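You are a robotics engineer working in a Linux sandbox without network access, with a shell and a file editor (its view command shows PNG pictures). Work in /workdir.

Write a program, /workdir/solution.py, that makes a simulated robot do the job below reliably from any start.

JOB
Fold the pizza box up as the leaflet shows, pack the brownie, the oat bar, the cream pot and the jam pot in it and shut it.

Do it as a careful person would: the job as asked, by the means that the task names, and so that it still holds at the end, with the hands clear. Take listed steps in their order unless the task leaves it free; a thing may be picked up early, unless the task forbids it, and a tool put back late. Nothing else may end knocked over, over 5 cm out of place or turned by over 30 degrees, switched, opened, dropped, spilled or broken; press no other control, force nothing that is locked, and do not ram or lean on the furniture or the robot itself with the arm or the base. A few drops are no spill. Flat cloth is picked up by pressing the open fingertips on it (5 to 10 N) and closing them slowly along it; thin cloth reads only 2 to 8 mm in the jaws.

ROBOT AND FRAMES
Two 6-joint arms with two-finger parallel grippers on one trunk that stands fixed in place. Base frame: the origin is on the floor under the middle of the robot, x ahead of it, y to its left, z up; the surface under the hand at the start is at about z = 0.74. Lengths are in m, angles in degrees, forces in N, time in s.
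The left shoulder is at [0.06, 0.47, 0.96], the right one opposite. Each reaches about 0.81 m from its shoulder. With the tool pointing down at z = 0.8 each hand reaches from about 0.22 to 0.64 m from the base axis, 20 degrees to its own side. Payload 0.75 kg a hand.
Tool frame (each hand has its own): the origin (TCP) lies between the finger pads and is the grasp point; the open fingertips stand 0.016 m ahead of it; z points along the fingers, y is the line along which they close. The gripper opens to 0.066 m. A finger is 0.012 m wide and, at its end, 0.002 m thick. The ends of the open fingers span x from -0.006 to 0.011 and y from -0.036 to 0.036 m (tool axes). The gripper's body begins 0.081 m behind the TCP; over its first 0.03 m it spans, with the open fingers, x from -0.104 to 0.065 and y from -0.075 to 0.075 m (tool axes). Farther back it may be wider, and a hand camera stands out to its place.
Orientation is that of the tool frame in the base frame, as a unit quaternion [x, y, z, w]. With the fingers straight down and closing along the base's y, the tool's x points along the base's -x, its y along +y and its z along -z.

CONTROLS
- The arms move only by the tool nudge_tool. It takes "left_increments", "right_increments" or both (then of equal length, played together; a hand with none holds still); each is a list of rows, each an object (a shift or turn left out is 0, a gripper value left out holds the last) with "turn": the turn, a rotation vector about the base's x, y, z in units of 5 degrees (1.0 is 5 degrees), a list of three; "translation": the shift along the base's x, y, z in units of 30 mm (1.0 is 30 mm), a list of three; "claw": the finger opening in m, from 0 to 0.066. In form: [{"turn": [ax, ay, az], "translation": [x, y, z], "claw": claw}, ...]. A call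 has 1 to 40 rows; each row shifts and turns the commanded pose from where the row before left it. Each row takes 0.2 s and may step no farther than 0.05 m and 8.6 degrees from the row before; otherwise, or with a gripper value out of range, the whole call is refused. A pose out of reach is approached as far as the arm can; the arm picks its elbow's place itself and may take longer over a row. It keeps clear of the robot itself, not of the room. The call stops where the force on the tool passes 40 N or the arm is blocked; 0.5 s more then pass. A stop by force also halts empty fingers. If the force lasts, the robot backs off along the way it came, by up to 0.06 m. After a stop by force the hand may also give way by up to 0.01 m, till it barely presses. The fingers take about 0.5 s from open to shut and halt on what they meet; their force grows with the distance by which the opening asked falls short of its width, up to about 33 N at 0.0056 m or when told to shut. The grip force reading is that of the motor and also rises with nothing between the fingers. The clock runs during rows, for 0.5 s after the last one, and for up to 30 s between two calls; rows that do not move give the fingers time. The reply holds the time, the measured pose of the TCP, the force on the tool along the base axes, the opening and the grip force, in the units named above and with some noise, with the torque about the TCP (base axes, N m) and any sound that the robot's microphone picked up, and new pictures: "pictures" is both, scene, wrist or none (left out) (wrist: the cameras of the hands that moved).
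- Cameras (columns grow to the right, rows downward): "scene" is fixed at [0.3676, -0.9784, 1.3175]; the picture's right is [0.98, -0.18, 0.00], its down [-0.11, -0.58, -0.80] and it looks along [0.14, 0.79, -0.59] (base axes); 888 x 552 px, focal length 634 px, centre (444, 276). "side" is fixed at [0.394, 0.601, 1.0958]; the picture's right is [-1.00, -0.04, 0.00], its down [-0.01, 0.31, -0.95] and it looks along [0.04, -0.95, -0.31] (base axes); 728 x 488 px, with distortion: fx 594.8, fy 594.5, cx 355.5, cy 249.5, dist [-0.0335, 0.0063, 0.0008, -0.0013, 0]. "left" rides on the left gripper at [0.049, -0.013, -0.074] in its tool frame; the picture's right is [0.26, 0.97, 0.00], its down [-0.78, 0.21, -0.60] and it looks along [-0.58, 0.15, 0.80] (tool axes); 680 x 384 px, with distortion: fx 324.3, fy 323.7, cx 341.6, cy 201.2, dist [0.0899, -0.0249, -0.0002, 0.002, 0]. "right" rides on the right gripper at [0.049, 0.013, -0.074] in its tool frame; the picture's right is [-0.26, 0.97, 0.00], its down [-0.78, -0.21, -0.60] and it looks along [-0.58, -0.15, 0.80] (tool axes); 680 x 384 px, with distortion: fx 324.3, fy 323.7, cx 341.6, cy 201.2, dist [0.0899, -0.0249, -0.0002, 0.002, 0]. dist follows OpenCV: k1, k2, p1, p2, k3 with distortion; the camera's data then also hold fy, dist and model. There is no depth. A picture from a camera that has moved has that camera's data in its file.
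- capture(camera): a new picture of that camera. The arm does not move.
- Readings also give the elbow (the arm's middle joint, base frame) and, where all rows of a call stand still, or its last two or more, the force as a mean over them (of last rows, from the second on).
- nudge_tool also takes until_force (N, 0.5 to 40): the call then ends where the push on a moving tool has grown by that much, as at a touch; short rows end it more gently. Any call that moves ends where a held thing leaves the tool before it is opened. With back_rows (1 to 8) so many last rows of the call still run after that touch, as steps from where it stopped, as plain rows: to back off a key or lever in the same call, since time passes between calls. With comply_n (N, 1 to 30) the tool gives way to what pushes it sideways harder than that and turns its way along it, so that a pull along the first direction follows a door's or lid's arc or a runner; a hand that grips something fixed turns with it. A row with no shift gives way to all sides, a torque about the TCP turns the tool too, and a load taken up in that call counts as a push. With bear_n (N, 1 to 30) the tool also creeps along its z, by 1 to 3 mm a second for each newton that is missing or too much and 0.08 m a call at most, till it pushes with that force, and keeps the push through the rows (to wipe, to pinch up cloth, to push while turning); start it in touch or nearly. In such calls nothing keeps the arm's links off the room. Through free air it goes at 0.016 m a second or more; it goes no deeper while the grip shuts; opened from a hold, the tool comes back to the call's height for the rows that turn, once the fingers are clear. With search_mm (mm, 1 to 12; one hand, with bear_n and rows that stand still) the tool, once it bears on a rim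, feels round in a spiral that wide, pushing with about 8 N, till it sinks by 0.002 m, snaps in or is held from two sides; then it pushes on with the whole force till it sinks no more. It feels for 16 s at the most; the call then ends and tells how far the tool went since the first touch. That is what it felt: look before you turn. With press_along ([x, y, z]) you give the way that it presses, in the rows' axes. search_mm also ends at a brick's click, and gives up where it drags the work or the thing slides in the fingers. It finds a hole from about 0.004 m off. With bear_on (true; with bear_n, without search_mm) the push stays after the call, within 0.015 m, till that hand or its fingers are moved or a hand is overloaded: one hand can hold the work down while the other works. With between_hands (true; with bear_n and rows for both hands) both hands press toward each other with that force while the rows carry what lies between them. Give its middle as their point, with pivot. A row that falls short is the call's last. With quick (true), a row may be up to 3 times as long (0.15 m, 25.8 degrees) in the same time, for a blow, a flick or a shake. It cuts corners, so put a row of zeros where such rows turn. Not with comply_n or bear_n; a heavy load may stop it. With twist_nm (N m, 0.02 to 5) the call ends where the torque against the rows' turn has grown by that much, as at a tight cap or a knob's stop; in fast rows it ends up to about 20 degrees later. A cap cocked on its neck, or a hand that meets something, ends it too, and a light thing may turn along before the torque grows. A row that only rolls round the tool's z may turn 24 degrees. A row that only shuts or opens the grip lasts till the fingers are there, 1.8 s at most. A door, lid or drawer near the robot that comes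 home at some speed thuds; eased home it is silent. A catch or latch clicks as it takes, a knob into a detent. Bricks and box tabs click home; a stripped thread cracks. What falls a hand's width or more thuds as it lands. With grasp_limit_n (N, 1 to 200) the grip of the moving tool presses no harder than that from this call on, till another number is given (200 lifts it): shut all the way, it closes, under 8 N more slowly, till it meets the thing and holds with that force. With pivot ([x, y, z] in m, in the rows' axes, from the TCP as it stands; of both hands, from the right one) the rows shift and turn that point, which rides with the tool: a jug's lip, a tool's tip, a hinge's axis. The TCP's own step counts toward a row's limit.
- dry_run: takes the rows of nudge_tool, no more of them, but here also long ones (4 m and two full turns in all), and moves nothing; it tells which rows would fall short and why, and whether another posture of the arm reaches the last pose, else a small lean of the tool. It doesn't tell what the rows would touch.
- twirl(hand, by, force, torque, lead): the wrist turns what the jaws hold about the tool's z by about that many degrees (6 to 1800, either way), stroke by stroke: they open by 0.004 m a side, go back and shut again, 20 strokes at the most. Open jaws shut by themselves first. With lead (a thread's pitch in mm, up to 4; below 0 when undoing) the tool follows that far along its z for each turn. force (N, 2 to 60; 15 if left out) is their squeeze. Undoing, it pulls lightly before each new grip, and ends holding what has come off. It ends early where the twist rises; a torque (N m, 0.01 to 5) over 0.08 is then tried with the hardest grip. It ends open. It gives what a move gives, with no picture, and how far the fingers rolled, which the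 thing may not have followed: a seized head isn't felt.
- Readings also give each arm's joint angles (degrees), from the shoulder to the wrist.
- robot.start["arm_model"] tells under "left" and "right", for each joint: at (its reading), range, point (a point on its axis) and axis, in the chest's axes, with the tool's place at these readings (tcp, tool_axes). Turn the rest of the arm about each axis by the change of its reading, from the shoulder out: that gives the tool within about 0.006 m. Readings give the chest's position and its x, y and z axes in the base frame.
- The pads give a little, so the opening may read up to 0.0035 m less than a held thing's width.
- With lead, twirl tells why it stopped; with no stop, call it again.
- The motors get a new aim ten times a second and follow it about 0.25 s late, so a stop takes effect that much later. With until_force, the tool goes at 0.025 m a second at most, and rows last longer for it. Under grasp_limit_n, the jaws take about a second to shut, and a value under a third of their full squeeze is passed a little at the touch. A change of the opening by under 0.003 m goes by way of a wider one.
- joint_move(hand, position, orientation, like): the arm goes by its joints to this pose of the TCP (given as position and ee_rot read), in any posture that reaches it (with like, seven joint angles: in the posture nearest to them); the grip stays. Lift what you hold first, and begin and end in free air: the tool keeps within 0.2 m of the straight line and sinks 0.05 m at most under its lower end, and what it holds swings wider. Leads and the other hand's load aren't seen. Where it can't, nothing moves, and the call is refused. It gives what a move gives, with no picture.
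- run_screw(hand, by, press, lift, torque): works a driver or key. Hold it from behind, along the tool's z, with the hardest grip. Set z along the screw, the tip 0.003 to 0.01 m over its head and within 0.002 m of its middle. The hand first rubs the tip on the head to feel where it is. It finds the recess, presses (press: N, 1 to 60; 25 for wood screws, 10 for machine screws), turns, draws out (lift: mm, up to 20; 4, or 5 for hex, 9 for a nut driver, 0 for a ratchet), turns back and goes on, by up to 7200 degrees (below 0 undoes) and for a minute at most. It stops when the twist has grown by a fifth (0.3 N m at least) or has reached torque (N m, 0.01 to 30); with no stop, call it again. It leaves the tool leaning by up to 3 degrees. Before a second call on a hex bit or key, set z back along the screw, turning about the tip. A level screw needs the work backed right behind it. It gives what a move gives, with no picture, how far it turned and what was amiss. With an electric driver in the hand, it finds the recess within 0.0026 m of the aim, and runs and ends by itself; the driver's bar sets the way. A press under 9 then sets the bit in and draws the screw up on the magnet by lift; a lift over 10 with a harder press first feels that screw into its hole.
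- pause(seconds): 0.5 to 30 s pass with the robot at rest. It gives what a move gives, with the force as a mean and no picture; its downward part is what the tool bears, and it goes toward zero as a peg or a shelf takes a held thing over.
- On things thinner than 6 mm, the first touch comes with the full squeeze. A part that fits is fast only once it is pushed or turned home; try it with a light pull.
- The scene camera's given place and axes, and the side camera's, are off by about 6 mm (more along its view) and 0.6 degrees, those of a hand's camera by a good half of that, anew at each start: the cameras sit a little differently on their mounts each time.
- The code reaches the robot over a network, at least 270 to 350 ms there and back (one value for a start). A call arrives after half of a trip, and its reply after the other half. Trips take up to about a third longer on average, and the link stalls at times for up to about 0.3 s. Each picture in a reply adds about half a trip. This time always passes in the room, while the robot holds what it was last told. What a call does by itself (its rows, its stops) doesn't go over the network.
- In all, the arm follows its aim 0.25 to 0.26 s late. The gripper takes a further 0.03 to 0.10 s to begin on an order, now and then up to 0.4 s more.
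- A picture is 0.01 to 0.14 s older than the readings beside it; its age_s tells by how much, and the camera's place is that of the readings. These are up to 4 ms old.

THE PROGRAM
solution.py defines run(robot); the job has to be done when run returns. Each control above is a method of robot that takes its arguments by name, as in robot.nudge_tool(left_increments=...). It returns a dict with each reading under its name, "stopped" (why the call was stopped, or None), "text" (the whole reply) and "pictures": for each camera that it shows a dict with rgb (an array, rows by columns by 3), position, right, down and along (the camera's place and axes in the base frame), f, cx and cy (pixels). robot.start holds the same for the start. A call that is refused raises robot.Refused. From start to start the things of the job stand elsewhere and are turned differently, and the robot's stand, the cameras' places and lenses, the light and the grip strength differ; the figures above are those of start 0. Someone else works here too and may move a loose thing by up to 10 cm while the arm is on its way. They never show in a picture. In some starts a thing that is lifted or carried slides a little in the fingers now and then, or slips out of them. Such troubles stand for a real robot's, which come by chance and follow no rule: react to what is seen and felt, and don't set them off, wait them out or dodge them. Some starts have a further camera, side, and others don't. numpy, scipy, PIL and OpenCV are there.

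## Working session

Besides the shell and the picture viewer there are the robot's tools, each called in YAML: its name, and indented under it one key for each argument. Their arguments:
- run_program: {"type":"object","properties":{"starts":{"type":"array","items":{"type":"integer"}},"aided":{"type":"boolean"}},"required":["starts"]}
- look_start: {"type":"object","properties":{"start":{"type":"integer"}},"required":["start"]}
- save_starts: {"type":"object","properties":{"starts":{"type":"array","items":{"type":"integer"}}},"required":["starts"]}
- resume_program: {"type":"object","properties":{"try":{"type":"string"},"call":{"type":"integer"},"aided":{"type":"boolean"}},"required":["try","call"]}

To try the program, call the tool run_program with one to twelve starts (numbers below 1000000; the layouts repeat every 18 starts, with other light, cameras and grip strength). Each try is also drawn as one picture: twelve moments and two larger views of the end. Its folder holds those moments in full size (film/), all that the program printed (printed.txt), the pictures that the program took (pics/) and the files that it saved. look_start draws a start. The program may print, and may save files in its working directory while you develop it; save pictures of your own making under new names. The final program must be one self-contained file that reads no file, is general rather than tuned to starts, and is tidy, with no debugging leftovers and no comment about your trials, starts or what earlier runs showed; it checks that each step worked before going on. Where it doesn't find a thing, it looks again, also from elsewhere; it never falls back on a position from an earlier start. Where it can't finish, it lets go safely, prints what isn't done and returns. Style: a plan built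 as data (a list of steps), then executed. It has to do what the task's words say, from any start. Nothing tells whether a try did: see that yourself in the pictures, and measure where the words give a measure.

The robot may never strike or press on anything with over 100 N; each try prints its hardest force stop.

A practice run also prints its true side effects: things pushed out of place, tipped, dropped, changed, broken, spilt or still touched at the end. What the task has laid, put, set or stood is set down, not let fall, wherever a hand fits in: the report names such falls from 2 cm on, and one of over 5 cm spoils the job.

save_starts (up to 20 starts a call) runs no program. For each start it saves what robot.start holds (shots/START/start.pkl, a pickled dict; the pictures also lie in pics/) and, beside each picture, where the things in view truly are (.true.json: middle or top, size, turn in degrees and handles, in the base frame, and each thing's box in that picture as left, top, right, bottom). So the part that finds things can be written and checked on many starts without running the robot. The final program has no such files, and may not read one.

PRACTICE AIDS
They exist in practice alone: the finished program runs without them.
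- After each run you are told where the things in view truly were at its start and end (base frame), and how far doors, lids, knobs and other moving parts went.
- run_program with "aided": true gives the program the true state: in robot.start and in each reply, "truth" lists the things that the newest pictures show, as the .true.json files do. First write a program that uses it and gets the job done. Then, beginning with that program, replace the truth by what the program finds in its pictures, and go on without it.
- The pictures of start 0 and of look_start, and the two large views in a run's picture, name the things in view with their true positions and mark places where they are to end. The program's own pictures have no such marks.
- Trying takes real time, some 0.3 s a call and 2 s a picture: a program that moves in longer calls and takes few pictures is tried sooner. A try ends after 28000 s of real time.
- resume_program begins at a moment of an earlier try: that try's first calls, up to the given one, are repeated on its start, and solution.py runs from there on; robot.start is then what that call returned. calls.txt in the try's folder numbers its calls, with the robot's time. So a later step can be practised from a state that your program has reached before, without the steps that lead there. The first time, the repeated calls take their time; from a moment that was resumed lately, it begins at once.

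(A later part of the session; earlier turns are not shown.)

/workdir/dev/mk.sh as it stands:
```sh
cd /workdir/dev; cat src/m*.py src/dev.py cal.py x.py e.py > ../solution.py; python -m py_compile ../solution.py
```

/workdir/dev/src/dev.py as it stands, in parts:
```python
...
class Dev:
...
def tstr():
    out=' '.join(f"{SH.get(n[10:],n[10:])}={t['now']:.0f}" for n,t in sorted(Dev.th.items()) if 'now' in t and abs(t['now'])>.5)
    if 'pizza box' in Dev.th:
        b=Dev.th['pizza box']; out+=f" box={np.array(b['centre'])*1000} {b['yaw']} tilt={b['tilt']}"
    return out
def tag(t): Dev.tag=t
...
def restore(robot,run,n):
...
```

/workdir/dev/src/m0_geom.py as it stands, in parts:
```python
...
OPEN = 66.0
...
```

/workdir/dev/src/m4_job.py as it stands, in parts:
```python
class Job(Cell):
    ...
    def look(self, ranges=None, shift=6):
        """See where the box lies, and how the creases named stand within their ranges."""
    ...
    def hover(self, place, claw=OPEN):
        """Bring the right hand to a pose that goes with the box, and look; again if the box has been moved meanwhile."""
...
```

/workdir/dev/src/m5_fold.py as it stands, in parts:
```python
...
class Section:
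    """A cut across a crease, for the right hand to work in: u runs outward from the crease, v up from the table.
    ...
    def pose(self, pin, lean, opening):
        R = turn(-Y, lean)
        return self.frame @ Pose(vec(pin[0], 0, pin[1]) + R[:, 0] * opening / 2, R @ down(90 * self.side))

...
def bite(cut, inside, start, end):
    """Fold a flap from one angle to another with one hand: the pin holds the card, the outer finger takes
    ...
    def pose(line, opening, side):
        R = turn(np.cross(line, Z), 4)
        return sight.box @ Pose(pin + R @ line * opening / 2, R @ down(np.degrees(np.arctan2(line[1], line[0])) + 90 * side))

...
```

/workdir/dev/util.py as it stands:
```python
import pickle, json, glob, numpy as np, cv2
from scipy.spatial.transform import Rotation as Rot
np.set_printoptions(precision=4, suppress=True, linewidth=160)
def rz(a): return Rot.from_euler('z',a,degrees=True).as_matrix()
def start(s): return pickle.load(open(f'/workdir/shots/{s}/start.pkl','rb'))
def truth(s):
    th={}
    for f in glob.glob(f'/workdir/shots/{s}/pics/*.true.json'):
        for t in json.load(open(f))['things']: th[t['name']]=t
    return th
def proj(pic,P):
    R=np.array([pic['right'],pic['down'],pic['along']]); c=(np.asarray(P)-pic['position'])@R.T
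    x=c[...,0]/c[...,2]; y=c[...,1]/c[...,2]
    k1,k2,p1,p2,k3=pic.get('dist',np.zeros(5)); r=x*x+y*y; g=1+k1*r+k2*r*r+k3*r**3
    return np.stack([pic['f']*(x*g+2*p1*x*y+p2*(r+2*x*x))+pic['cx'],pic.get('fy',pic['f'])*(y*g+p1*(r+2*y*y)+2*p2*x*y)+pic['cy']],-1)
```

```bash
cd /workdir/dev; cat src/m5_fold.py src/dev.py e.py
```

```text
FRONT = 'front wall', 'wall top', 'inner wall'
# For each flap: its length from the crease, where along the crease the hand takes it, and how far the hand may lean.
FLAPS = {'right side': (43.3, 0, 42), 'left side': (43.3, 0, 42), 'wall top': (47.7, 0, 42), 'front wall': (44.6, 0, 42),
         'right lid wing': (35.8, 236, 39), 'left lid wing': (35.8, -236, 39), 'lid flap': (33.4, 0, 39)}


def wrench(force, lever, torque=0):
    return np.r_[force, np.cross(lever, force) + torque]


def in_steps(openings):
    """These openings, ending at the last one, with no change of under 3 mm."""
    steps = [openings[-1]]
    for opening in openings[-2::-1]:
        steps.append(opening if opening - steps[-1] > 3.2 else steps[-1])
    return steps[::-1]


class Section:
    """A cut across a crease, for the right hand to work in: u runs outward from the crease, v up from the table.
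    The inner fingertip is the pin that holds the card down; the hand's lean is toward it."""

    def __init__(self, job, name):
        self.job, self.arm, self.name = job, job.right, name
        self.length, self.along, self.most = FLAPS[name]
        self.side = min((1, -1), key=self.strain)

    def strain(self, side):
        self.side = side
        return max(abs(q[5]) + 100 * miss for q, miss in (self.arm.solve(self.pose((-10, 4), lean, 50)) for lean in (0, self.most)))

    @property
    def frame(self):
        panel = PANELS[self.name]
        R = np.array([panel.out, np.cross(Z, panel.out), Z]).T
        return self.job.sight.box @ Pose(panel.crease * [1, 1, 0] + self.along * R[:, 1], R)

    def pose(self, pin, lean, opening):
        R = turn(-Y, lean)
        return self.frame @ Pose(vec(pin[0], 0, pin[1]) + R[:, 0] * opening / 2, R @ down(90 * self.side))

    def astride(self, angle, radius):
        """The pose with the fingers either side of the flap, reaching to that radius."""
        R = turn(-Y, angle - 90)
        return self.frame @ Pose(2.5 * Z + R[:, 2] * radius, R @ down(90 * self.side))

    def push(self, pose, at, press, inward=0, moment=0):
        frame = self.frame
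        return wrench(frame.R @ vec(-inward, 0, -press), frame([at[0], 0, at[1]]) - pose.p, -moment * frame.R[:, 1])

    def tips(self):
        """Where the inner and the outer fingertip are."""
        now = self.frame.inv() @ self.arm.pose
        half = now.R[:, 1] * np.sign(now.R[0, 1]) * self.arm.width / 2
        return (now.p - half)[::2], (now.p + half)[::2]

    def outer_face(self, angle, radius):
        c, s = np.cos(np.radians(angle)), np.sin(np.radians(angle))
        return np.multiply.outer(radius, [c, s]) + CARD / 2 * vec(s, 1 - c)

    def opening(self, angle, inside, lean):
        """The opening at which the outer finger touches the flap."""
        c, s = np.cos(np.radians(lean)), np.sin(np.radians(lean))
        points = self.outer_face(angle, np.linspace(0, self.length, 60)) - [-inside, CARD]
        depth = points @ [-s, c]
        return (points @ [c, s] - 0.087 * depth)[depth >= min(0, depth.max())].max()

    def descend(self, pose):
        self.arm.move(pose + 13 * Z, step=15)
        self.arm.settle(pose + 6 * Z, tries=2)
        self.arm.move(pose + 0.5 * Z, step=4, free=False)

    def bear(self, pin, lean, opening, press, inward=0, at=None, **options):
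        pose = self.pose(pin, lean, opening)
        return self.arm.move(pose, push=self.push(pose, at or pin, press, inward), free=False, **options)


def prise(cut, inside):
    """Get the outer fingertip below the edge of a flap that lies flat: lift the edge a little by friction, let go,
    and use the gap that the crease leaves. Returns the pin's place and the lean with both fingertips down."""
    arm, pin = cut.arm, (-inside, CARD)
    cut.descend(cut.pose((-inside, 5), -4.3, OPEN))
    cut.bear((-inside, 5), -4.3, OPEN, 16, at=(OPEN - inside, 0), wait=2)
    table = cut.tips()[1][1]
    cut.bear(pin, -0.7, OPEN, 22, wait=1)
    card = cut.tips()[0][1]
    pin, opening = (-inside, card), inside + cut.length - 2.5
    level = -np.degrees((card - table) / opening)
    cut.bear(pin, level, OPEN, 24, wait=2)
    cut.bear(pin, level, opening, 24, claw=opening - 14, wait=5, grasp_limit_n=8)
    opening = arm.width
    wide = min(OPEN, opening + 4)
    cut.bear(pin, level + 3.2 * cut.length / opening, opening, 24)
    cut.bear(pin, level + 3.2 * cut.length / opening, wide, 24, claw=wide, wait=2)
    cut.bear(pin, level, wide, 24, wait=1)
    return pin, level, opening


def bite(cut, inside, start, end):
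    """Fold a flap from one angle to another with one hand: the pin holds the card, the outer finger takes
    the flap's edge, and the hand leans and shuts so as to follow it."""
    job, arm = cut.job, cut.arm
    most = min(cut.most, np.degrees(np.arcsin(min(1, 23 / inside))))
    press, inward = (24, 4) if start < 25 else (20, 3)
    if start < 3.5 and cut.name != 'front wall':
        pin, level, opening = prise(cut, inside)
    else:
        pin, level, opening = (-inside, 3.4), -2 if start < 12 else -0.5, cut.opening(start, inside, 0) - 1
        cut.descend(cut.pose(pin, level, OPEN))
        cut.bear(pin, level, OPEN, press, wait=2)
    if start < 25:
        cut.bear(pin, level, opening, press, inward, claw=opening - 13, wait=4, grasp_limit_n=13)
        if start < 12 and cut.name != 'front wall':
            inside = arm.width + 2 - cut.length
    angles = np.linspace(start, end, int((end - start) / 5) + 2)[1:]
    leans = np.minimum(most, level + 0.96 * cut.length / (cut.length + min(inside, 18)) * (angles - start))
    openings = np.array([cut.opening(angle, inside, lean) - 1 for angle, lean in zip(angles, leans)])
    claws = np.array(in_steps([arm.claw, *np.minimum(arm.claw, openings - np.interp(angles, [85, 110], [7, 1.5]))])[1:])
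    for part, grip in ((leans <= 24, 13), ((leans > 24) & (leans < most), 11), (leans >= most, 12)):
        if part.any():
            path, lean = [cut.pose(pin, *stage) for stage in zip(leans[part], openings[part])], leans[part][-1]
            reply = arm.move(*path, claw=claws[part], push=cut.push(path[-1], pin, press, inward, 100 + 3 * lean), free=False, grasp_limit_n=grip, wait=2 * part[-1])
            if reply['stopped']:
                break
    else:
        job.call('pause', seconds=8 if end > 100 else 2)
    wide = min(OPEN, max(arm.width + 12, cut.opening(0.62 * (end - 13.5), inside, lean) + 8))
    openings = np.linspace(arm.width, wide, max(2, int((wide - arm.width) / 5)) + 1)[1:]
    arm.move(arm.goal, claw=openings[0], push=cut.push(arm.goal, pin, 8), free=False, wait=2, grasp_limit_n=200)
    arm.move(*[cut.pose(pin, lean, opening) for opening in openings], cut.pose(pin, lean, wide) + 3 * Z, claw=[*openings, wide], free=False)
    arm.move(arm.goal + 45 * turn(-cut.frame.R[:, 1], lean / 2) @ Z, cut.pose((-25, 85), 0, OPEN), claw=[wide, OPEN])


def fold(job, name, least, most):
    """Fold a flap, over to most at the farthest, till it stays at least so far up by itself."""
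    cut = Section(job, name)
    for _ in range(7):
        job.hover(lambda: cut.pose((-25, 85), 0, OPEN))
        start = max(0, job.sight.angles[name])
        if start >= least:
            return
        u, v = cut.outer_face(start, cut.length)
        inside = 4 if name == 'front wall' and start < 12 else min(22 if start < 12 else 46, 60.5 - u + 0.087 * v)
        bite(cut, inside, start, min(most, start + 64 if start < 12 else 130 if inside < 30 else 180))
        ranges = {name: (-2, 110)}
        if 'side' in name:
            ranges.update({ear: (-30, 6) for ear in NAMES if PANELS[ear].parent == name})
        if name in FRONT:
            ranges.update({crease: job.sight.angles[crease] + vec(-20, 10) for crease in FRONT[FRONT.index(name) + 1:]})
        job.look(ranges, 10)
    raise Trouble(f'the {name} does not stay up')


def swing_ear(job, name, start, end):
    """Turn an ear about its upright crease: the pin stands where the ear is to go, and the outer finger brings it there."""
    sight, arm = job.sight, job.right
    inward, back = -X * (1 if 'right' in name else -1), Y * (1 if 'front' in name else -1)
    hinge = -86.5 * inward - 88 * back
    top = hinge - 40 * np.cos(np.radians(sight.angles[PANELS[name].parent])) * inward

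    def way(angle):
        return np.sin(np.radians(angle)) * inward - np.cos(np.radians(angle)) * back

    pin = hinge + 36 * way(end + 3) + 4 * Z
    grips = []
    for angle in np.linspace(start, end, 15):
        face = way(angle - 90)
        touch = top + (hinge - top) * max(0, (angle - 70) / 67) + (30 + 6 * max(0, angle) / end) * way(angle) + 1.5 * face + 4 * Z
        touch = touch + face * 12 * abs(np.cross(unit(touch - pin), face)[2]) * min(1, (end - angle) / 30)
        span = np.linalg.norm(touch - pin)
        grips.append((unit(touch - pin), np.clip(span - 3.5 * min(1, span / 20), 3, OPEN)))
    ways, claws = [grip[0] for grip in grips], np.array(in_steps([grip[1] for grip in grips]))
    first = unit(ways[0] + 0.25 * (claws[0] > 50) * way(start - 90))

    def pose(line, opening, side):
        R = turn(np.cross(line, Z), 4)
        return sight.box @ Pose(pin + R @ line * opening / 2, R @ down(np.degrees(np.arctan2(line[1], line[0])) + 90 * side))

    def press(at):
        return wrench(-12 * Z, sight.box(pin) - at.p)

    side = min((1, -1), key=lambda s: max(abs(q[5]) + 100 * miss for q, miss in (arm.solve(pose(ways[i], claws[i], s)) for i in (0, 7, 14))))
    job.hover(lambda: pose(first, OPEN, side) + 75 * Z)
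    landing = pose(first, OPEN, side)
    arm.move(landing + 60 * Z, landing + 13 * Z, step=15)
    arm.settle(landing + 6 * Z, tries=2)
    arm.move(landing + 0.5 * Z, step=4, free=False)
    arm.move(landing, wait=2, push=press(landing), free=False)
    path = [pose(line, opening, side) for line, opening in zip(ways, claws)]
    if not arm.move(*path, claw=claws, push=press(path[-1]), free=False, wait=1, spin=5)['stopped']:
        job.call('pause', seconds=6 if end > 100 else 1)
        arm.move(*path[13:5:-1], claw=claws[13:5:-1], push=press(path[6]), free=False, wait=1)
    arm.move(arm.goal + 3 * Z, push=np.zeros(6), free=False)
    arm.move(arm.goal + 65 * Z, arm.goal + 75 * Z, claw=[arm.claw, OPEN], step=15)


def fold_ear(job, name, least, most):
    wall = PANELS[name].parent
    for _ in range(5):
        start = job.sight.angles[name]
        if start >= least:
            return
        swing_ear(job, name, start, 78 if start < 10 else most)
        job.look({wall: job.sight.angles[wall] + vec(-14, 6), name: (-30, 110)})
    raise Trouble(f'the {name} does not stay in')


def shove(job, x, y, yaw):
    """Slide the box by its right side to where the next creases are in good reach; x counts from the table's edge."""
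    sight, arm = job.sight, job.right
    target = Pose([max(job.edge + x, 400), y, sight.box.p[2]], turn(Z, yaw))
    for _ in range(3):
        if np.linalg.norm(target.p[:2] - sight.box.p[:2]) < 22 and abs(wrap(sight['box'][3] - yaw)) < 6:
            return
        cut = Section(job, 'right side')
        job.hover(lambda: cut.astride(90, 95))
        hold = cut.astride(sight.angles['right side'], 25)
        arm.move(hold + 40 * Z, hold, claw=30, step=10)
        arm.settle(hold)
        arm.move(arm.goal, claw=0, wait=3, free=False)
        arm.move(target @ sight.box.inv() @ hold, step=8, spin=3, free=False, wait=2)
        arm.move(arm.goal, claw=30, wait=3, free=False)
        sight.x[sight.index['box'][[0, 1, 3]]] = *target.p[:2], yaw
        arm.move(arm.goal + 40 * Z, cut.astride(90, 95), claw=[30, OPEN])
        job.look({'right side': sight.angles['right side'] + vec(-8, 8)}, 12)
    raise Trouble('the box does not slide along')




import pickle, time, os, traceback
np.set_printoptions(precision=1, suppress=True, linewidth=220)
SH={'right side':'RS','left side':'LS','right front ear':'RFE','left front ear':'LFE','right back ear':'RBE','left back ear':'LBE','front wall':'FW','wall top':'WT','inner wall':'IW','back wall':'BW','right lid wing':'RW','left lid wing':'LW','lid flap':'LF'}
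class Dev:
    log=[]; n=0; states={}; th={}; new={}; job=None; tag=''; loud=False; cut=None; show=()
def _call(self, control, **kw):
    rep=Dev.call0(self,control,**kw); Dev.n+=1; Dev.job=self
    keep={k:v for k,v in rep.items() if k!='pictures'}
    if rep.get('pictures'): keep['pictures']={c:{**d,'rgb':cv2.imencode('.jpg',np.asarray(d['rgb']),[1,96,cv2.IMWRITE_JPEG_SAMPLING_FACTOR,cv2.IMWRITE_JPEG_SAMPLING_FACTOR_444])[1]} for c,d in rep['pictures'].items()}
    Dev.log.append((Dev.tag,keep,(control,kw,(self.sight.x.copy(),self.sight.P.copy()) if rep.get('pictures') else None),Dev.n))
    Dev.new={t['name']:t for t in rep.get('truth',[])} if rep.get('pictures') else {}; Dev.th.update(Dev.new)
    return rep
Dev.call0=Cell.call; Cell.call=_call
def truth(name): return Dev.th.get('pizza box '+name,{}).get('now',np.nan)
def _send(self,rows,free,**kw):
    loud=Dev.loud and not free
    if loud: kw.setdefault('pictures','wrist')
    goal=self.goal; rep=Dev.send0(self,rows,free,**kw)
    extra=' | '.join(l for l in rep['text'].split('\n') if not l.startswith(('left','right','clock','chest','stopped','stops so','picture','truth')) and l.strip())[:150]
    if loud or rep["stopped"] or 'sound' in rep['text']:
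        if Dev.cut and self.name=='right':
            a,b=Dev.cut.tips(); where=f"in{a} out{b} F={(self.reading('wrist_force')@Dev.cut.frame.R)[::2].round()}"
        else:
            B=self.job.sight.box; now=self.pose; where=f"p={B.inv()(now.p)} d={(now.p-goal.p)@B.R} dr={rotvec(now.R@goal.R.T)@B.R} F={(self.reading('wrist_force')@B.R).round()}"
        print(Dev.n,Dev.tag,self.name[0],where,f"w={self.width:.1f} g={self.reading('finger_force'):.0f}",(rep['stopped'] or '')[:80],extra,(' '.join(f'{SH.get(n,n)}={truth(n)}' for n in Dev.show) if Dev.show else tstr()) if rep.get('pictures') else '')
    return rep
Dev.send0=Arm.send; Arm.send=_send
def _sec(self,job,name):
    Dev.sec0(self,job,name); Dev.cut=self
Dev.sec0=Section.__init__; Section.__init__=_sec
def _look(self,ranges=None,shift=6):
    t=time.process_time(); n=Dev.n; Dev.look0(self,ranges,shift); S=self.sight
    b=Dev.th.get('pizza box'); err=f"box={S['box'][[0,1,3]].round()}"+(f" e={S['box'][:2]-np.array(b['centre'][:2])*1000}" if b else '')
    bad=' '.join(f'{SH.get(k,k)}={S.angles[k]:.0f}/{truth(k):.0f}' for k in NAMES if k in (ranges or {}) or abs(S.angles[k]-truth(k))>4)
    if ranges or Dev.n>n+2 or bad: print('  see',Dev.n,Dev.tag,'RETRY'*(Dev.n>n+2),bad,err,'t=%.0f'%self.reply['clock'])
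    mark(self,None)
Dev.look0=Job.look; Job.look=_look
def tstr():
    out=' '.join(f"{SH.get(n[10:],n[10:])}={t['now']:.0f}" for n,t in sorted(Dev.th.items()) if 'now' in t and abs(t['now'])>.5)
    if 'pizza box' in Dev.th:
        b=Dev.th['pizza box']; out+=f" box={np.array(b['centre'])*1000} {b['yaw']} tilt={b['tilt']}"
    return out
def tag(t): Dev.tag=t
def snap(job,cam='scene'): return job.picture(cam)
def mark(job,name=''):
    S=job.sight
    Dev.states[Dev.n]=dict(x=S.x.copy(),P=S.P.copy(),reply={k:v for k,v in job.reply.items() if k!='pictures'},th=dict(Dev.th),
        extra={k:v for k,v in vars(job).items() if k not in('robot','reply','sight','left','right') and not callable(v)},
        arms={a.name:dict(slack=a.slack,claw=a.claw,q_goal=a.q_goal,load=a.load,goal=(a.goal.p,a.goal.R),aim=(a.aim.p,a.aim.R)) for a in(job.left,job.right)})
    if name is not None: print('MARK',Dev.n,name,'t=%.0f'%job.reply['clock'])
def restore(robot,run,n):
    import glob
    d=[f for f in sorted(glob.glob(f'/workdir/runs/{run}*/states.pkl'))][0]; Dev.states=pickle.load(open(d,'rb')); st=Dev.states[n]; Dev.states={k:v for k,v in Dev.states.items() if k<=n}
    class R:
        start={**st['reply'],**robot.start}
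        def __getattr__(s,k): return getattr(robot,k)
    job=Job(R()); job.sight.x,job.sight.P=st['x'],st['P']; Dev.n=n; Dev.th=st['th']; vars(job).update(st['extra'])
    for a in(job.left,job.right):
        v=dict(st['arms'][a.name]); v['goal']=Pose(*v['goal']); v['aim']=Pose(*v['aim']); vars(a).update(v)
    return job
def steps(job,plan):
    for f,*args in plan:
        tag(' '.join([f.__name__[:5]]+[SH.get(a,a) for a in args[:1] if isinstance(a,str)])); Dev.cut=None; f(job,*args); mark(job,Dev.tag)
def run(robot):
    try: main(robot)
    except Trouble as e: print('TROUBLE',Dev.n,Dev.tag,e)
    finally:
        print('END',tstr())
        Dev.log.append(('start',dict(robot.start),None,-1))
        pickle.dump(Dev.log,open('log.pkl','wb')); pickle.dump(Dev.states,open('states.pkl','wb'))


A=(shove,105,-275,170)
def main(robot):
    job=Job(robot)
    steps(job,[(survey,),(fold,'right side',85,156),A,(fold,'left side',85,156),
      (fold_ear,'right front ear',66,130),(fold_ear,'left front ear',66,130),(fold_ear,'left back ear',70,137),(fold_ear,'right back ear',70,137),A,
      (fold,'wall top',68,135),(fold,'front wall',48,92)])
```

```bash
cd /workdir/dev; cat x_old2.py; cat v.py off.py reach.py; ls /workdir /workdir/runs | tail -30; ls /workdir/start0/pics
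```

```text
def truth(name): return Dev.th['pizza box '+name]['now']
def look(job,names=(),shift=8):
    S=job.sight; snap(job); snap(job,'right'); S.doubt(shift,2,{n:(truth(n),4) for n in names})
    ok=S.update(job.picture('right')); ok2=S.update(job.picture('scene'))
    print('  see',int(ok),int(ok2),S['box'],{SH.get(k,k):round(float(S.angles[k]),1) for k in names},'|',tstr()); mark(job)
FRONT=('front wall','wall top','inner wall')
def edge(L,a):
    c,s=np.cos(np.radians(a)),np.sin(np.radians(a)); return vec(L*c+1.5*s,1.5+L*s-1.5*c)
class Sec:
    def __init__(s,job,name,side=None,along=None,shift=0,leans=(0,50)):
        if along is None: along={'left lid wing':-232,'right lid wing':232}.get(name,0)
        s.job,s.arm,s.F,s.name=job,job.right,crease_frame(job.sight,name,along)@Pose(shift*X),name
        def cost(k):
            s.side=k; return max(abs(q[5])+100*m for q,m in [s.arm.solve(s.pose((-10,4),l,50)) for l in leans])
        s.side=side or min((1,-1),key=cost)
    def pose(s,pin,lean,w,pitch=0,yaw=0):
        k=-s.side; R=turn(-Y,lean)@turn(Z,k*yaw)@turn(X,k*pitch); return s.F@Pose(vec(pin[0],-4.8*k,pin[1])+R@vec(w/2,4.8*k,0),R@down(90*s.side))
    def held(s,a,r,at=(0,3.5)):
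        R=turn(-Y,a-90); return s.F@Pose(vec(at[0],0,at[1])+R[:,2]*r,R@down(90*s.side))
    def push(s,p,at,n,inw=0,m=0): return wrench(s.F.R@vec(-inw,0,-n),s.F([at[0],0,at[1]])-p.p,-m*s.F.R[:,1])
    def tips(s):
        arm=s.arm; now=s.F.inv()@arm.pose; y=now.R[:,1]*np.sign(now.R[0,1]); return now.p-y*arm.width/2,now.p+y*arm.width/2
    def st(s,t=''):
        a,b=s.tips(); arm=s.arm; u=s.F.inv()(np.array(Dev.th['pizza box '+s.name]['pivot'])*1000)[0]
        names=FRONT+(('left side','right side','left front ear','right front ear') if s.name=='front wall' else ()) if s.name in FRONT else (s.name,)
        print(Dev.n,Dev.tag,t,f"in({a[0]:.1f},{a[2]:.1f}) out({b[0]:.1f},{b[2]:.1f}) u={u:.1f} F={(arm.reading('wrist_force')@s.F.R)[[0,2]].round()} w={arm.width:.1f} g={arm.reading('finger_force'):.0f}",[truth(n) for n in names])
    def reach(s,P0,w0,h=70):
        arm=s.arm
        if np.linalg.norm(arm.goal.p-P0.p)>130 or np.linalg.norm(rotvec(arm.goal.R@P0.R.T))>60: arm.travel(P0+h*Z,claw=w0)
        else: arm.move(P0+h*Z,claw=w0)
        arm.move(P0+13*Z,step=15); arm.settle(P0+6*Z,tries=2)
def gap(L,a,ins,lean):
    """opening at which the outer finger touches the flap"""
    R=np.radians(lean); ax,up=vec(np.cos(R),np.sin(R)),vec(-np.sin(R),np.cos(R))
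    pts=np.array([edge(r,a) for r in np.linspace(0,L,60)])-[-ins,3]; d=pts@up; ok=d>=min(0,d.max())
    return (pts@ax-.087*d)[ok].max()
def bite(job,name,a0,L,to,shift=0,inside=None,h=70,hold=0,verbose=True):
    arm=job.right; c=Sec(job,name,shift=shift,leans=(0,42)); tag(f'{SH[name]} bite {a0:.0f}'); e=edge(L,a0)
    inside=inside or min(L+3,61-e[0]+.087*e[1]); pin=(-inside,3.6); w=gap(L,a0,inside,0); N,P=(25,7) if a0<25 else (20,4)
    to=min(to,a0+64 if a0<12 else 130 if inside<L-5 else 175); lmax=42 if inside<L-5 else 30
    kw=dict(free=False,pictures='wrist'); l0=-4.2 if a0<4 else -.5
    P0=c.pose(pin,l0,66)+(1.5*Z if a0<4 else 0); c.reach(P0,66,h)
    arm.move(P0+.5*Z,step=4,free=False)
    if a0<4:
        arm.move(P0,wait=2,push=c.push(P0,(66-inside,0),N-8),free=False); zt=c.tips()[1][2]
        P0=c.pose(pin,-.5,66); arm.move(P0,wait=1,push=c.push(P0,pin,N),free=False); zp=c.tips()[0][2]
        l0=-np.degrees((zp-zt)/w); P0=c.pose(pin,l0,66)
    arm.move(P0,wait=2,push=c.push(P0,pin,N),free=False)
    if a0<25:
        P1=c.pose(pin,l0,w-1); arm.move(P1,claw=w-8,wait=4,push=c.push(P1,pin,N,P),grasp_limit_n=14,**kw); c.st(f'squeeze {w:.1f} {l0:.1f}')
        if a0<12: inside-=w-1.2-arm.width
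    A=np.linspace(a0,to,int((to-a0)/5)+2)[1:]; LS=np.minimum(lmax,l0+.74*(A-a0)); WS=np.array([gap(L,a,inside,l)-1 for a,l in zip(A,LS)])
    CL=np.array(in_steps([arm.claw]+list(np.minimum(arm.claw,WS-np.interp(A,[85,110],[6,1.5]))))[1:]) if a0>=12 else np.full(len(A),min(WS[-1]-5,arm.claw-3.3))
    for lo,hi,G in((-9,12,14),(12,26,12),(26,lmax-.01,9),(lmax-.01,99,10)):
        k=np.flatnonzero((LS>lo)&(LS<=hi))
        if not len(k): continue
        path=[c.pose(pin,LS[i],WS[i]) for i in k]; r=arm.move(*path,claw=CL[k],push=c.push(path[-1],pin,N,P,100+3*LS[k[-1]]),grasp_limit_n=G,wait=2*(k[-1]==len(A)-1),**kw); c.st(f'lean {LS[k[-1]]:.0f} want {A[k[-1]]:.0f} {WS[k[-1]]:.1f}')
        if r['stopped']: break
    l=LS[k[-1]]
    if to>90 and not r['stopped']: job.call('pause',seconds=hold)
    w1=arm.width; w2=min(66,max(w1+12,gap(L,.62*(to-13.5),inside,l)+8)); ws=np.linspace(w1,w2,int((w2-w1)/5)+1)[1:]
    arm.move(arm.goal,claw=ws[0],push=c.push(arm.goal,pin,8),free=False,wait=2,grasp_limit_n=200)
    arm.move(*[c.pose(pin,l,x) for x in ws],c.pose(pin,l,w2)+3*Z,claw=[*ws,w2],free=False)
    arm.move(arm.goal+45*turn(-c.F.R[:,1],l/2)@Z,P0+(h+10)*Z,claw=[arm.claw,66])
    look(job,FRONT if name in FRONT else (name,))
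def clamp_pose(job,name,angles,r,side,along=0):
    pn=PANELS[name]; R=np.array([pn.out,np.cross(Z,pn.out),Z]).T
    return job.sight.box@folded({**job.sight.angles,**angles})[name]@Pose(pn.crease+r*pn.out+along*R[:,1],R@turn(Y,90)@down(90*side))
def curl(job,to=158,hold=8):
    arm=job.right; c=Sec(job,'front wall',leans=(0,65)); tag('curl'); kw=dict(free=False,pictures='wrist')
    def at(T,r=20):
        f=max(0,(T-90)*.6+8); return clamp_pose(job,'inner wall',dict(zip(FRONT,(f,(T-f)/2+5,(T-f)/2-5))),r,c.side)+1*Z
    print([arm.solve(at(T)) for T in(85,to)])
    arm.move(at(85,75),claw=66); arm.move(at(85,14),step=10); arm.settle(at(85,14)); arm.move(arm.goal,claw=0,wait=3,**kw); c.st('clamp')
    for part in np.array_split(np.linspace(85,to,13)[1:],3): arm.move(*[at(T,14) for T in part],**kw); c.st(f'{part[-1]:.0f}')
    job.call('pause',seconds=hold)
    arm.move(*[at(T,14) for T in np.linspace(to,88,8)[1:]],**kw); c.st('back'); arm.move(arm.goal,claw=40,wait=3,free=False); arm.move(arm.goal+70*Z,claw=[66])
    look(job,FRONT)
def shove(job,name,xy,yaw):
    S=job.sight; arm=job.right; c=Sec(job,name,leans=(0,)); a=S.angles[name]; tag('shove')
    P=c.held(a,25); arm.travel(P+60*Z,claw=30); arm.move(P,step=10); arm.settle(P); arm.move(arm.goal,claw=0,wait=3,free=False)
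    B=Pose([*xy,S.box.p[2]],turn(Z,yaw)); arm.move(B@S.box.inv()@P,step=8,spin=3,free=False,wait=2); arm.move(arm.goal,claw=30,wait=3,free=False); arm.move(arm.goal+70*Z,claw=66)
    S.x[S.index['box'][[0,1,3]]]=*xy,yaw; look(job,(name,))
def sect(S,names=FRONT):
    """hook edge in the FW section"""
    p=folded(S.angles)['inner wall']([0,-182.3,0]); return vec(-p[1]-91.5,p[2])
def rollin(job,r=24):
    S=job.sight; arm=job.right; c=Sec(job,'front wall',leans=(0,25)); tag('rollin'); kw=dict(free=False,pictures='wrist')
    p=folded(S.angles)['inner wall']([0,-134.6-r,0]); a=vec(-p[1]-91.5,p[2])+[3,3]; print('spot',a)
    P0=c.pose(a,0,66); arm.travel(P0+45*Z,claw=66); arm.move(P0+8*Z); arm.settle(P0+2*Z)
    b=vec(-r-7,47)
    for part in np.array_split(np.linspace(0,1,13)[1:],3):
        path=[c.pose(a+(b-a)*t+[0,3*np.sin(np.pi*t)],0,66) for t in part]; arm.move(*path,push=c.push(path[-1],b,4+4*part[-1],3),**kw); c.st(f'sweep {part[-1]:.1f}')
    P=c.pose((-r-7,39),0,66); arm.move(P,step=3,wait=1,push=c.push(P,b,12),**kw); c.st('down')
    P=c.pose((-r-6,33),0,66); arm.move(P,step=3,wait=1,**kw); c.st('down')
    if c.tips()[0][2]<39:
        ws=np.linspace(66,r+8,8)[1:]; arm.move(*[c.pose((-r-6,33),0,w) for w in ws],claw=ws,wait=1,**kw); c.st('close')
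        for tip in[(-26,29),(-22,26),(-17,24),(-12,22)]:
            w=1-tip[0]; P=c.pose(tip,0,w); arm.move(P,claw=w-2,step=3,wait=2,push=c.push(P,tip,6),**kw); c.st(f'{tip}')
        r=arm.move(c.pose((-9,20),0,10),claw=0,wait=4,push=np.zeros(6),**kw); c.st('squeeze'); print([l for l in r['text'].split('\n') if not l.startswith(('left','right','chest'))])
        arm.move(arm.goal,claw=40,wait=3,**kw); c.st('open')
    arm.move(arm.goal+90*Z,claw=[arm.claw],step=10); arm.move(arm.goal,claw=66); look(job,FRONT+('left side','right side','left front ear','right front ear'))

def fold(job,n,L,to,want,tries=3,**kw):
    for _ in range(tries):
        a=truth(n)
        if a>=want: break
        bite(job,n,max(a,0),L,to,hold=8,**kw)
# usage: v.py run cols width  n:cam[:x0,y0,x1,y1] ...
import sys,glob
from util import *
r=sys.argv[1].split('_'); run=sorted(glob.glob(f'/workdir/runs/{int(r[0]):03d}_*'+(f'start{r[1]}' if r[1:] else '')))[0]; cols,w=int(sys.argv[2]),int(sys.argv[3])
log=pickle.load(open(run+'/log.pkl','rb')); ims=[]
ent={e[3] if len(e)>3 else i+1:e for i,e in enumerate(log)}
for a in sys.argv[4:]:
    t=a.split(':'); cam={'r':'right','l':'left','s':'scene','d':'side'}[t[1]]
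    ns=[int(t[0])] if '-' not in t[0] else range(int(t[0].split('-')[0]),int(t[0].split('-')[1])+1)
    for n in ns:
        if n not in ent or cam not in ent[n][1].get('pictures',{}): continue
        im=ent[n][1]['pictures'][cam]['rgb']; im=(im if im.ndim==3 else cv2.imdecode(im,1))[:,:,::-1]
        if len(t)>2: c=list(map(int,t[2].split(','))); im=im[c[1]:c[3],c[0]:c[2]]
        im=(255*(im/255.)**.8).astype(np.uint8)
        im=cv2.resize(im,(w,int(im.shape[0]*w/im.shape[1])),interpolation=cv2.INTER_AREA if w<im.shape[1] else cv2.INTER_CUBIC)
        cv2.putText(im,f'{n} {ent[n][0]}',(4,16),0,.55,(0,0,255),2); ims.append(im)
h=max(i.shape[0] for i in ims); ims=[np.pad(i,((0,h-i.shape[0]),(0,0),(0,0))) for i in ims]
while len(ims)%cols: ims.append(np.zeros_like(ims[0]))
cv2.imwrite('/workdir/dev/a.png',np.vstack([np.hstack(ims[r:r+cols]) for r in range(0,len(ims),cols)]))
import sys,pickle,glob,time
exec(''.join(open(f'src/{f}').read() for f in('m0_geom.py','m1_card.py','m2_sight.py','m3_arm.py','m4_job.py','m5_fold.py')))
np.set_printoptions(precision=1,suppress=True,linewidth=200)
def load(rn):
    return pickle.load(open(sorted(glob.glob(f'/workdir/runs/{rn}*'))[0]+'/log.pkl','rb'))
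def cell(log):
    class R: start={**pickle.load(open('/workdir/shots/0/start.pkl','rb')),**log[-1][1]}
    return Cell(R)
def pic(job,e):
    job.reply={**job.reply,**e[1]}; cam=e[2][1]['camera']
    d=e[1]['pictures'][cam]; d={**d,'rgb':d['rgb'] if d['rgb'].ndim==3 else cv2.imdecode(d['rgb'],1)}
    return Picture(cam,d,None if cam=='scene' else getattr(job,cam).q)
import sys,pickle
exec(''.join(open(f'src/{f}').read() for f in('m0_geom.py','m1_card.py','m2_sight.py','m3_arm.py','m4_fold.py')))
exec(open('x.py').read())
np.set_printoptions(precision=0,suppress=True,linewidth=200)
class R: start=pickle.load(open('/workdir/shots/0/start.pkl','rb'))
job=Cell(R); S=job.sight; arm=job.right
print(arm.chain.range.T); print(arm.chain.points,arm.chain.tool.p)
for x,y,yaw in eval(sys.argv[1]):
    S.x[S.index['box']]=x,y,740,yaw; out=[]
    for n,ins in(('right side',17),('left side',17),('wall top',12),('front wall',10),('right lid wing',22),('left lid wing',22),('lid flap',22)):
        c=Sec(job,n,leans=(0,20)); q=None; Q=[]; M=0
        for l in range(-3,43,5):
            q,m=arm.solve(c.pose((-ins,3),l,55),q); Q.append(q); M=max(M,m)
        Q=np.array(Q); out.append(f"{n[0]}{n.split()[-1][0]}: e{Q[:,2].min():.0f}-{Q[:,2].max():.0f} w{np.abs(Q[:,4]).min():.0f} r{np.abs(Q[:,3]).max():.0f}"+(f' MISS{M:.0f}' if M>1 else ''))
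    for sx,sy in((-1,-1),(1,1)):
        q,m=arm.solve(S.box@Pose([70*sx,100*sy,75],down(90))); out.append(f'ear e{q[2]:.0f}'+(f' MISS{m:.0f}' if m>1 else ''))
    print((x,y,yaw),' | '.join(out))
021_start0
022_start0
023_start0
024_start0
025_start0
026_start0
027_start0
028_start0
029_start0
030_start0
031_start0
032_start0
033_start0
034_start0
035_start0
036_start0
037_start0
038_start0
039_start0
040_start0
041_start0
042_start0
043_start0
044_start0
045_start0
046_start0
047_start0
048_start0
049_start0
049_start3
000_left.json
000_left.png
000_right.json
000_right.png
000_scene.json
000_scene.png
000_side.json
000_side.png
```

View /workdir/start0/pics/000_scene.png

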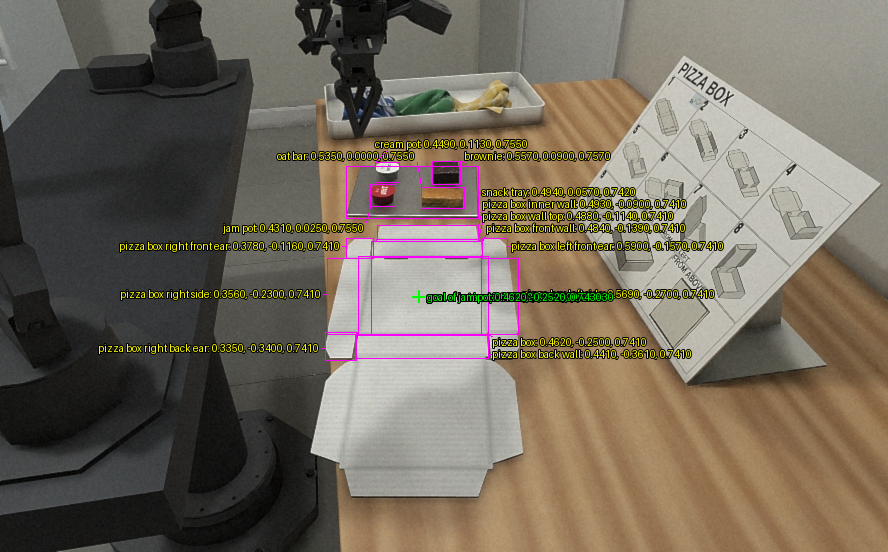

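```bash
cd /workdir/dev; cat > e.py <<'E'
def main(robot):
    job=restore(robot,'049_start0',70); Dev.loud=True; Dev.show=('left side',)
    tag('LS'); cut=Section(job,'left side'); print(cut.side)
    job.hover(lambda: cut.pose((-25, 85), 0, OPEN))
    print(job.right.q)
    bite(cut,17.2,0,64); job.look({'left side':(-2,110)},10); print(tstr())
E
sh mk.sh; sed -n 1,60p ../runs/049_start0/printed.txt | cut -c1-220
```

```text
MARK 11 surve t=28
30 fold RS r in[-12.5   5.3] out[25.7 41.3] F=[-6.  3.] w=52.5 g=0 stopped in row 2 (right hand): the force on the tool passed its limit at 50 N (t  
  see 34 fold RS  RS=32/32 RFE=0/0 RBE=-1/0 box=[ 461. -249.  170.] e=[0.1 0.9] t=64
  see 47 fold RS  RS=78/78 RFE=-2/-1 RBE=-2/-1 box=[ 464. -249.  170.] e=[0.5 0.7] t=95
57 fold RS r in[-43.2   5. ] out[-16.4  21.4] F=[-0.  5.] w=31.4 g=1 stopped in row 2 (right hand): the force on the tool passed its limit at 43 N (t  
  see 61 fold RS  RS=90/90 RFE=-24/-23 RBE=-24/-23 box=[ 473. -252.  169.] e=[0.3 0. ] t=125
MARK 61 fold RS t=125
  see 70 shove  RS=89/90 box=[ 437. -275.  170.] e=[ 0.1 -0.5] t=141
MARK 70 shove t=141
  see 94 fold LS  LS=8/10 LFE=1/0 LBE=1/0 box=[ 427. -275.  170.] e=[ 0.3 -0.4] t=178
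  see 108 fold LS  LS=27/27 LFE=0/0 LBE=-1/0 box=[ 410. -275.  170.] e=[ 0.7 -0.4] t=202
117 fold LS r in[-25.3   5.2] out[ 3.8 32.7] F=[-4.  6.] w=40.0 g=0 stopped in row 1 (right hand): the force on the tool passed its limit at 40 N (t  
  see 121 fold LS  LS=39/39 LFE=0/0 LBE=-0/0 box=[ 388. -273.  170.] e=[ 0.4 -0.7] t=233
  see 135 fold LS  LS=75/76 LFE=-1/-1 LBE=-1/-1 box=[ 385. -273.  170.] e=[ 0.4 -0.4] t=265
  see 148 fold LS  LS=86/87 LFE=7/-10 LBE=-11/-10 box=[ 376. -274.  170.] e=[ 0.2 -0.3] t=295
MARK 148 fold LS t=295
  see 151 fold_ RFE  LFE=7/-10 box=[ 377. -273.  170.] e=[0.8 0.6] t=299
156 fold_ RFE r p=[ 53.9 -92.5   3.8] d=[ 2.4  2.5 -0.3] dr=[ 1.   0.2 -0.3] F=[1. 4. 3.] w=4.4 g=2 stopped in row 17 (right hand): the held thing left the tool; the commanded pose  
  see 160 fold_ RFE  RS=83/84 RFE=39/39 LFE=7/-10 box=[ 384. -282.  171.] e=[ 0.7 -0.3] t=315
  see 171 fold_ RFE  RS=84/84 RFE=78/77 LFE=7/-10 box=[ 379. -285.  172.] e=[-0.3 -1.2] t=340
MARK 171 fold_ RFE t=340
  see 174 fold_ LFE  LFE=7/-10 box=[ 380. -284.  172.] e=[ 0.9 -0.4] t=347
  see 185 fold_ LFE  LS=86/87 LFE=36/36 box=[ 369. -291.  170.] e=[0.  0.2] t=367
193 fold_ LFE r p=[-54.9 -65.8   3.8] d=[ 4.4 -1.1 -0.3] dr=[-0.2 -1.6 -1.5] F=[-2. -1.  5.] w=3.0 g=3 stopped in row 18 (right hand): the held thing left the tool; the commanded pose  
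  see 197 fold_ LFE  LS=69/70 LFE=69/69 box=[ 375. -300.  171.] e=[-0.1 -0.4] t=390
MARK 197 fold_ LFE t=390
  see 211 fold_ LBE  LS=86/87 LBE=108/28 box=[ 349. -290.  177.] e=[-0.3 -0.5] t=416
MARK 211 fold_ LBE t=416
  see 214 fold_ RBE  LBE=108/28 box=[ 349. -290.  177.] e=[-0.4  0.4] t=422
  see 225 fold_ RBE  RS=89/90 RBE=11/11 LBE=108/27 box=[ 357. -271.  186.] e=[-0.7  0. ] t=443
  see 228 fold_ RBE  LBE=108/27 box=[ 357. -271.  186.] e=[-0.5 -0.5] t=447
233 fold_ RBE r p=[68.9 65.   0.2] d=[ 6.7  3.6 -3.9] dr=[-0.3 -2.6 -0.1] F=[1. 0. 1.] w=3.7 g=5 stopped in row 25 (right hand): the held thing left the tool; the commanded pose  
TROUBLE 244 fold_ RBE the box cannot be made out
END LBE=27 LFE=69 LS=87 RBE=11 RFE=76 RS=90 box=[  14. -360.   44.] -75.0 tilt=179
```

resume_program:
  try: "049_start0"
  call: 70
  aided: true

```text
start 0: the program ran to its end; ended at 179 s after 22 calls; force stops 2, the hardest at 50 N; side effects: none; picture: runs/050_start0/film.png
truly, at the start (base frame, m): pizza box middle [0.462, -0.25, 0.741], turned 169.0 degrees; brownie middle [0.557, 0.09, 0.757], turned -98.0 degrees; pizza box inside top [0.462, -0.252, 0.743], turned 169.0 degrees; oat bar middle [0.535, 0.0, 0.755], turned -15.0 degrees; cream pot middle [0.449, 0.113, 0.755], turned -102.0 degrees; jam pot middle [0.431, 0.025, 0.755], turned -102.0 degrees; pizza box right side middle [0.356, -0.23, 0.741], turned to 0.0 degrees (shut 90.0, open 0.0); pizza box right front ear middle [0.378, -0.116, 0.741], turned to -0.0 degrees (shut 90.0, open 0.0); pizza box front wall middle [0.484, -0.139, 0.741], turned to -0.0 degrees (shut 90.0, open 0.0); pizza box wall top middle [0.488, -0.114, 0.741], turned to 0.0 degrees (shut 90.0, open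 0.0); pizza box right back ear middle [0.335, -0.34, 0.741], turned to 0.0 degrees (shut 90.0, open 0.0); pizza box back wall middle [0.441, -0.361, 0.741], turned to -0.0 degrees (shut 90.0, open 0.0); pizza box inner wall middle [0.493, -0.09, 0.741], turned to 0.0 degrees (shut 90.0, open 0.0); snack tray middle [0.494, 0.057, 0.742], turned -102.0 degrees; pizza box left side middle [0.569, -0.27, 0.741], turned to 0.0 degrees (shut 90.0, open 0.0); pizza box left front ear middle [0.59, -0.157, 0.741], turned to -0.0 degrees (shut 90.0, open 0.0)
truly, at the end (base frame, m): pizza box middle [0.425, -0.275, 0.742], turned 170.0 degrees; brownie middle [0.557, 0.09, 0.757], turned -98.0 degrees; pizza box inside top [0.424, -0.277, 0.743], turned 170.0 degrees; oat bar middle [0.535, 0.0, 0.755], turned -15.0 degrees; cream pot middle [0.449, 0.113, 0.755], turned -102.0 degrees; jam pot middle [0.431, 0.025, 0.755], turned -102.0 degrees; pizza box left side middle [0.53, -0.295, 0.747], turned to 14.2 degrees (shut 90.0, open 0.0); pizza box left front ear middle [0.551, -0.181, 0.747], turned to 0.4 degrees (shut 90.0, open 0.0); pizza box left back ear middle [0.51, -0.405, 0.747], turned to 0.4 degrees (shut 90.0, open 0.0); pizza box front wall middle [0.445, -0.164, 0.742], turned to 0.4 degrees (shut 90.0, open 0.0); pizza box back wall middle [0.404, -0.387, 0.741], turned to -0.0 degrees (shut 90.0, open 0.0); pizza box wall top middle [0.449, -0.139, 0.742], turned to -0.0 degrees (shut 90.0, open 0.0); pizza box right side middle [0.339, -0.26, 0.763], turned to 89.3 degrees (shut 90.0, open 0.0); pizza box inner wall middle [0.454, -0.115, 0.742], turned to -0.0 degrees (shut 90.0, open 0.0); pizza box right front ear middle [0.349, -0.147, 0.763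], turned to -23.4 degrees (shut 90.0, open 0.0); pizza box right back ear middle [0.31, -0.367, 0.763], turned to -23.4 degrees (shut 90.0, open 0.0)
truly, parts that move: pizza box right side turns from 90 (shut) to 0 (open) degrees: 0 at the start, 0 to 152 on the way, 89.3 at the end; pizza box right front ear turns from 90 (shut) to 0 (open) degrees: -0 at the start, -49.9 to -0 on the way, -23.4 at the end; pizza box front wall turns from 90 (shut) to 0 (open) degrees: -0 at the start, -0 to 0.6 on the way, 0.4 at the end; pizza box wall top turns from 90 (shut) to 0 (open) degrees: 0 at the start, 0 to 0 on the way, -0 at the end; pizza box right back ear turns from 90 (shut) to 0 (open) degrees: 0 at the start, -49.9 to 0.1 on the way, -23.4 at the end; pizza box back wall turns from 90 (shut) to 0 (open) degrees: -0 at the start, -0 to 0.2 on the way, -0 at the end; pizza box inner wall turns from 90 (shut) to 0 (open) degrees: 0 at the start, 0 to 0 on the way, -0 at the end; pizza box left side turns from 90 (shut) to 0 (open) degrees: 0 at the start, 0 to 28 on the way, 14.2 at the end
-1
[ 21.4  38.4  74.8  -1.1  67.8 -58.6]
76 LS r in[-17.9   6.4] out[47.7  1.2] F=[-4.  3.] w=65.9 g=0   LS=0.3
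77 LS r in[-16.7   5.3] out[48.6  0.6] F=[ 4. 20.] w=65.5 g=0   LS=0.3
78 LS r in[-17.6   3.3] out[47.5  2.4] F=[12. 16.] w=65.1 g=0   LS=0.3
79 LS r in[-17.4   3.3] out[48.   0.6] F=[ 1. 23.] w=65.5 g=0   LS=0.3
80 LS r in[-18.    3.4] out[41.2  1. ] F=[12. 16.] w=59.2 g=9   LS=0.7
81 LS r in[-18.3   3.3] out[40.9  3.1] F=[14. 16.] w=59.2 g=9   LS=3.7
82 LS r in[-19.5   3.4] out[43.4  2.8] F=[-5. 23.] w=62.9 g=0   LS=0.9
83 LS r in[-18.8   3.6] out[43.6  0.5] F=[-10.  23.] w=62.5 g=0   LS=0.9
84 LS r in[-17.4   3.3] out[40.2  0.6] F=[16. 18.] w=57.7 g=11   LS=1.1
85 LS r in[-17.9   3.9] out[26.3 21. ] F=[12. 16.] w=47.4 g=9   LS=28.0
86 LS r in[-18.8   4.8] out[12.6 32.4] F=[ 7. 22.] w=41.8 g=0   LS=14.2
88 LS r in[-18.6   4.9] out[16.1 36. ] F=[-5. 15.] w=46.6 g=0   LS=14.2
89 LS r in[-18.2   5.3] out[21.1 40.2] F=[0. 3.] w=52.5 g=0   LS=14.2
  see 92 LS  LS=14/14 box=[ 425. -276.  170.] e=[-0.1 -0.6] t=178
LS=14 RBE=-23 RFE=-23 RS=89 box=[ 425. -275.  742.] 170.0 tilt=0
END LS=14 RBE=-23 RFE=-23 RS=89 box=[ 425. -275.  742.] 170.0 tilt=0
```

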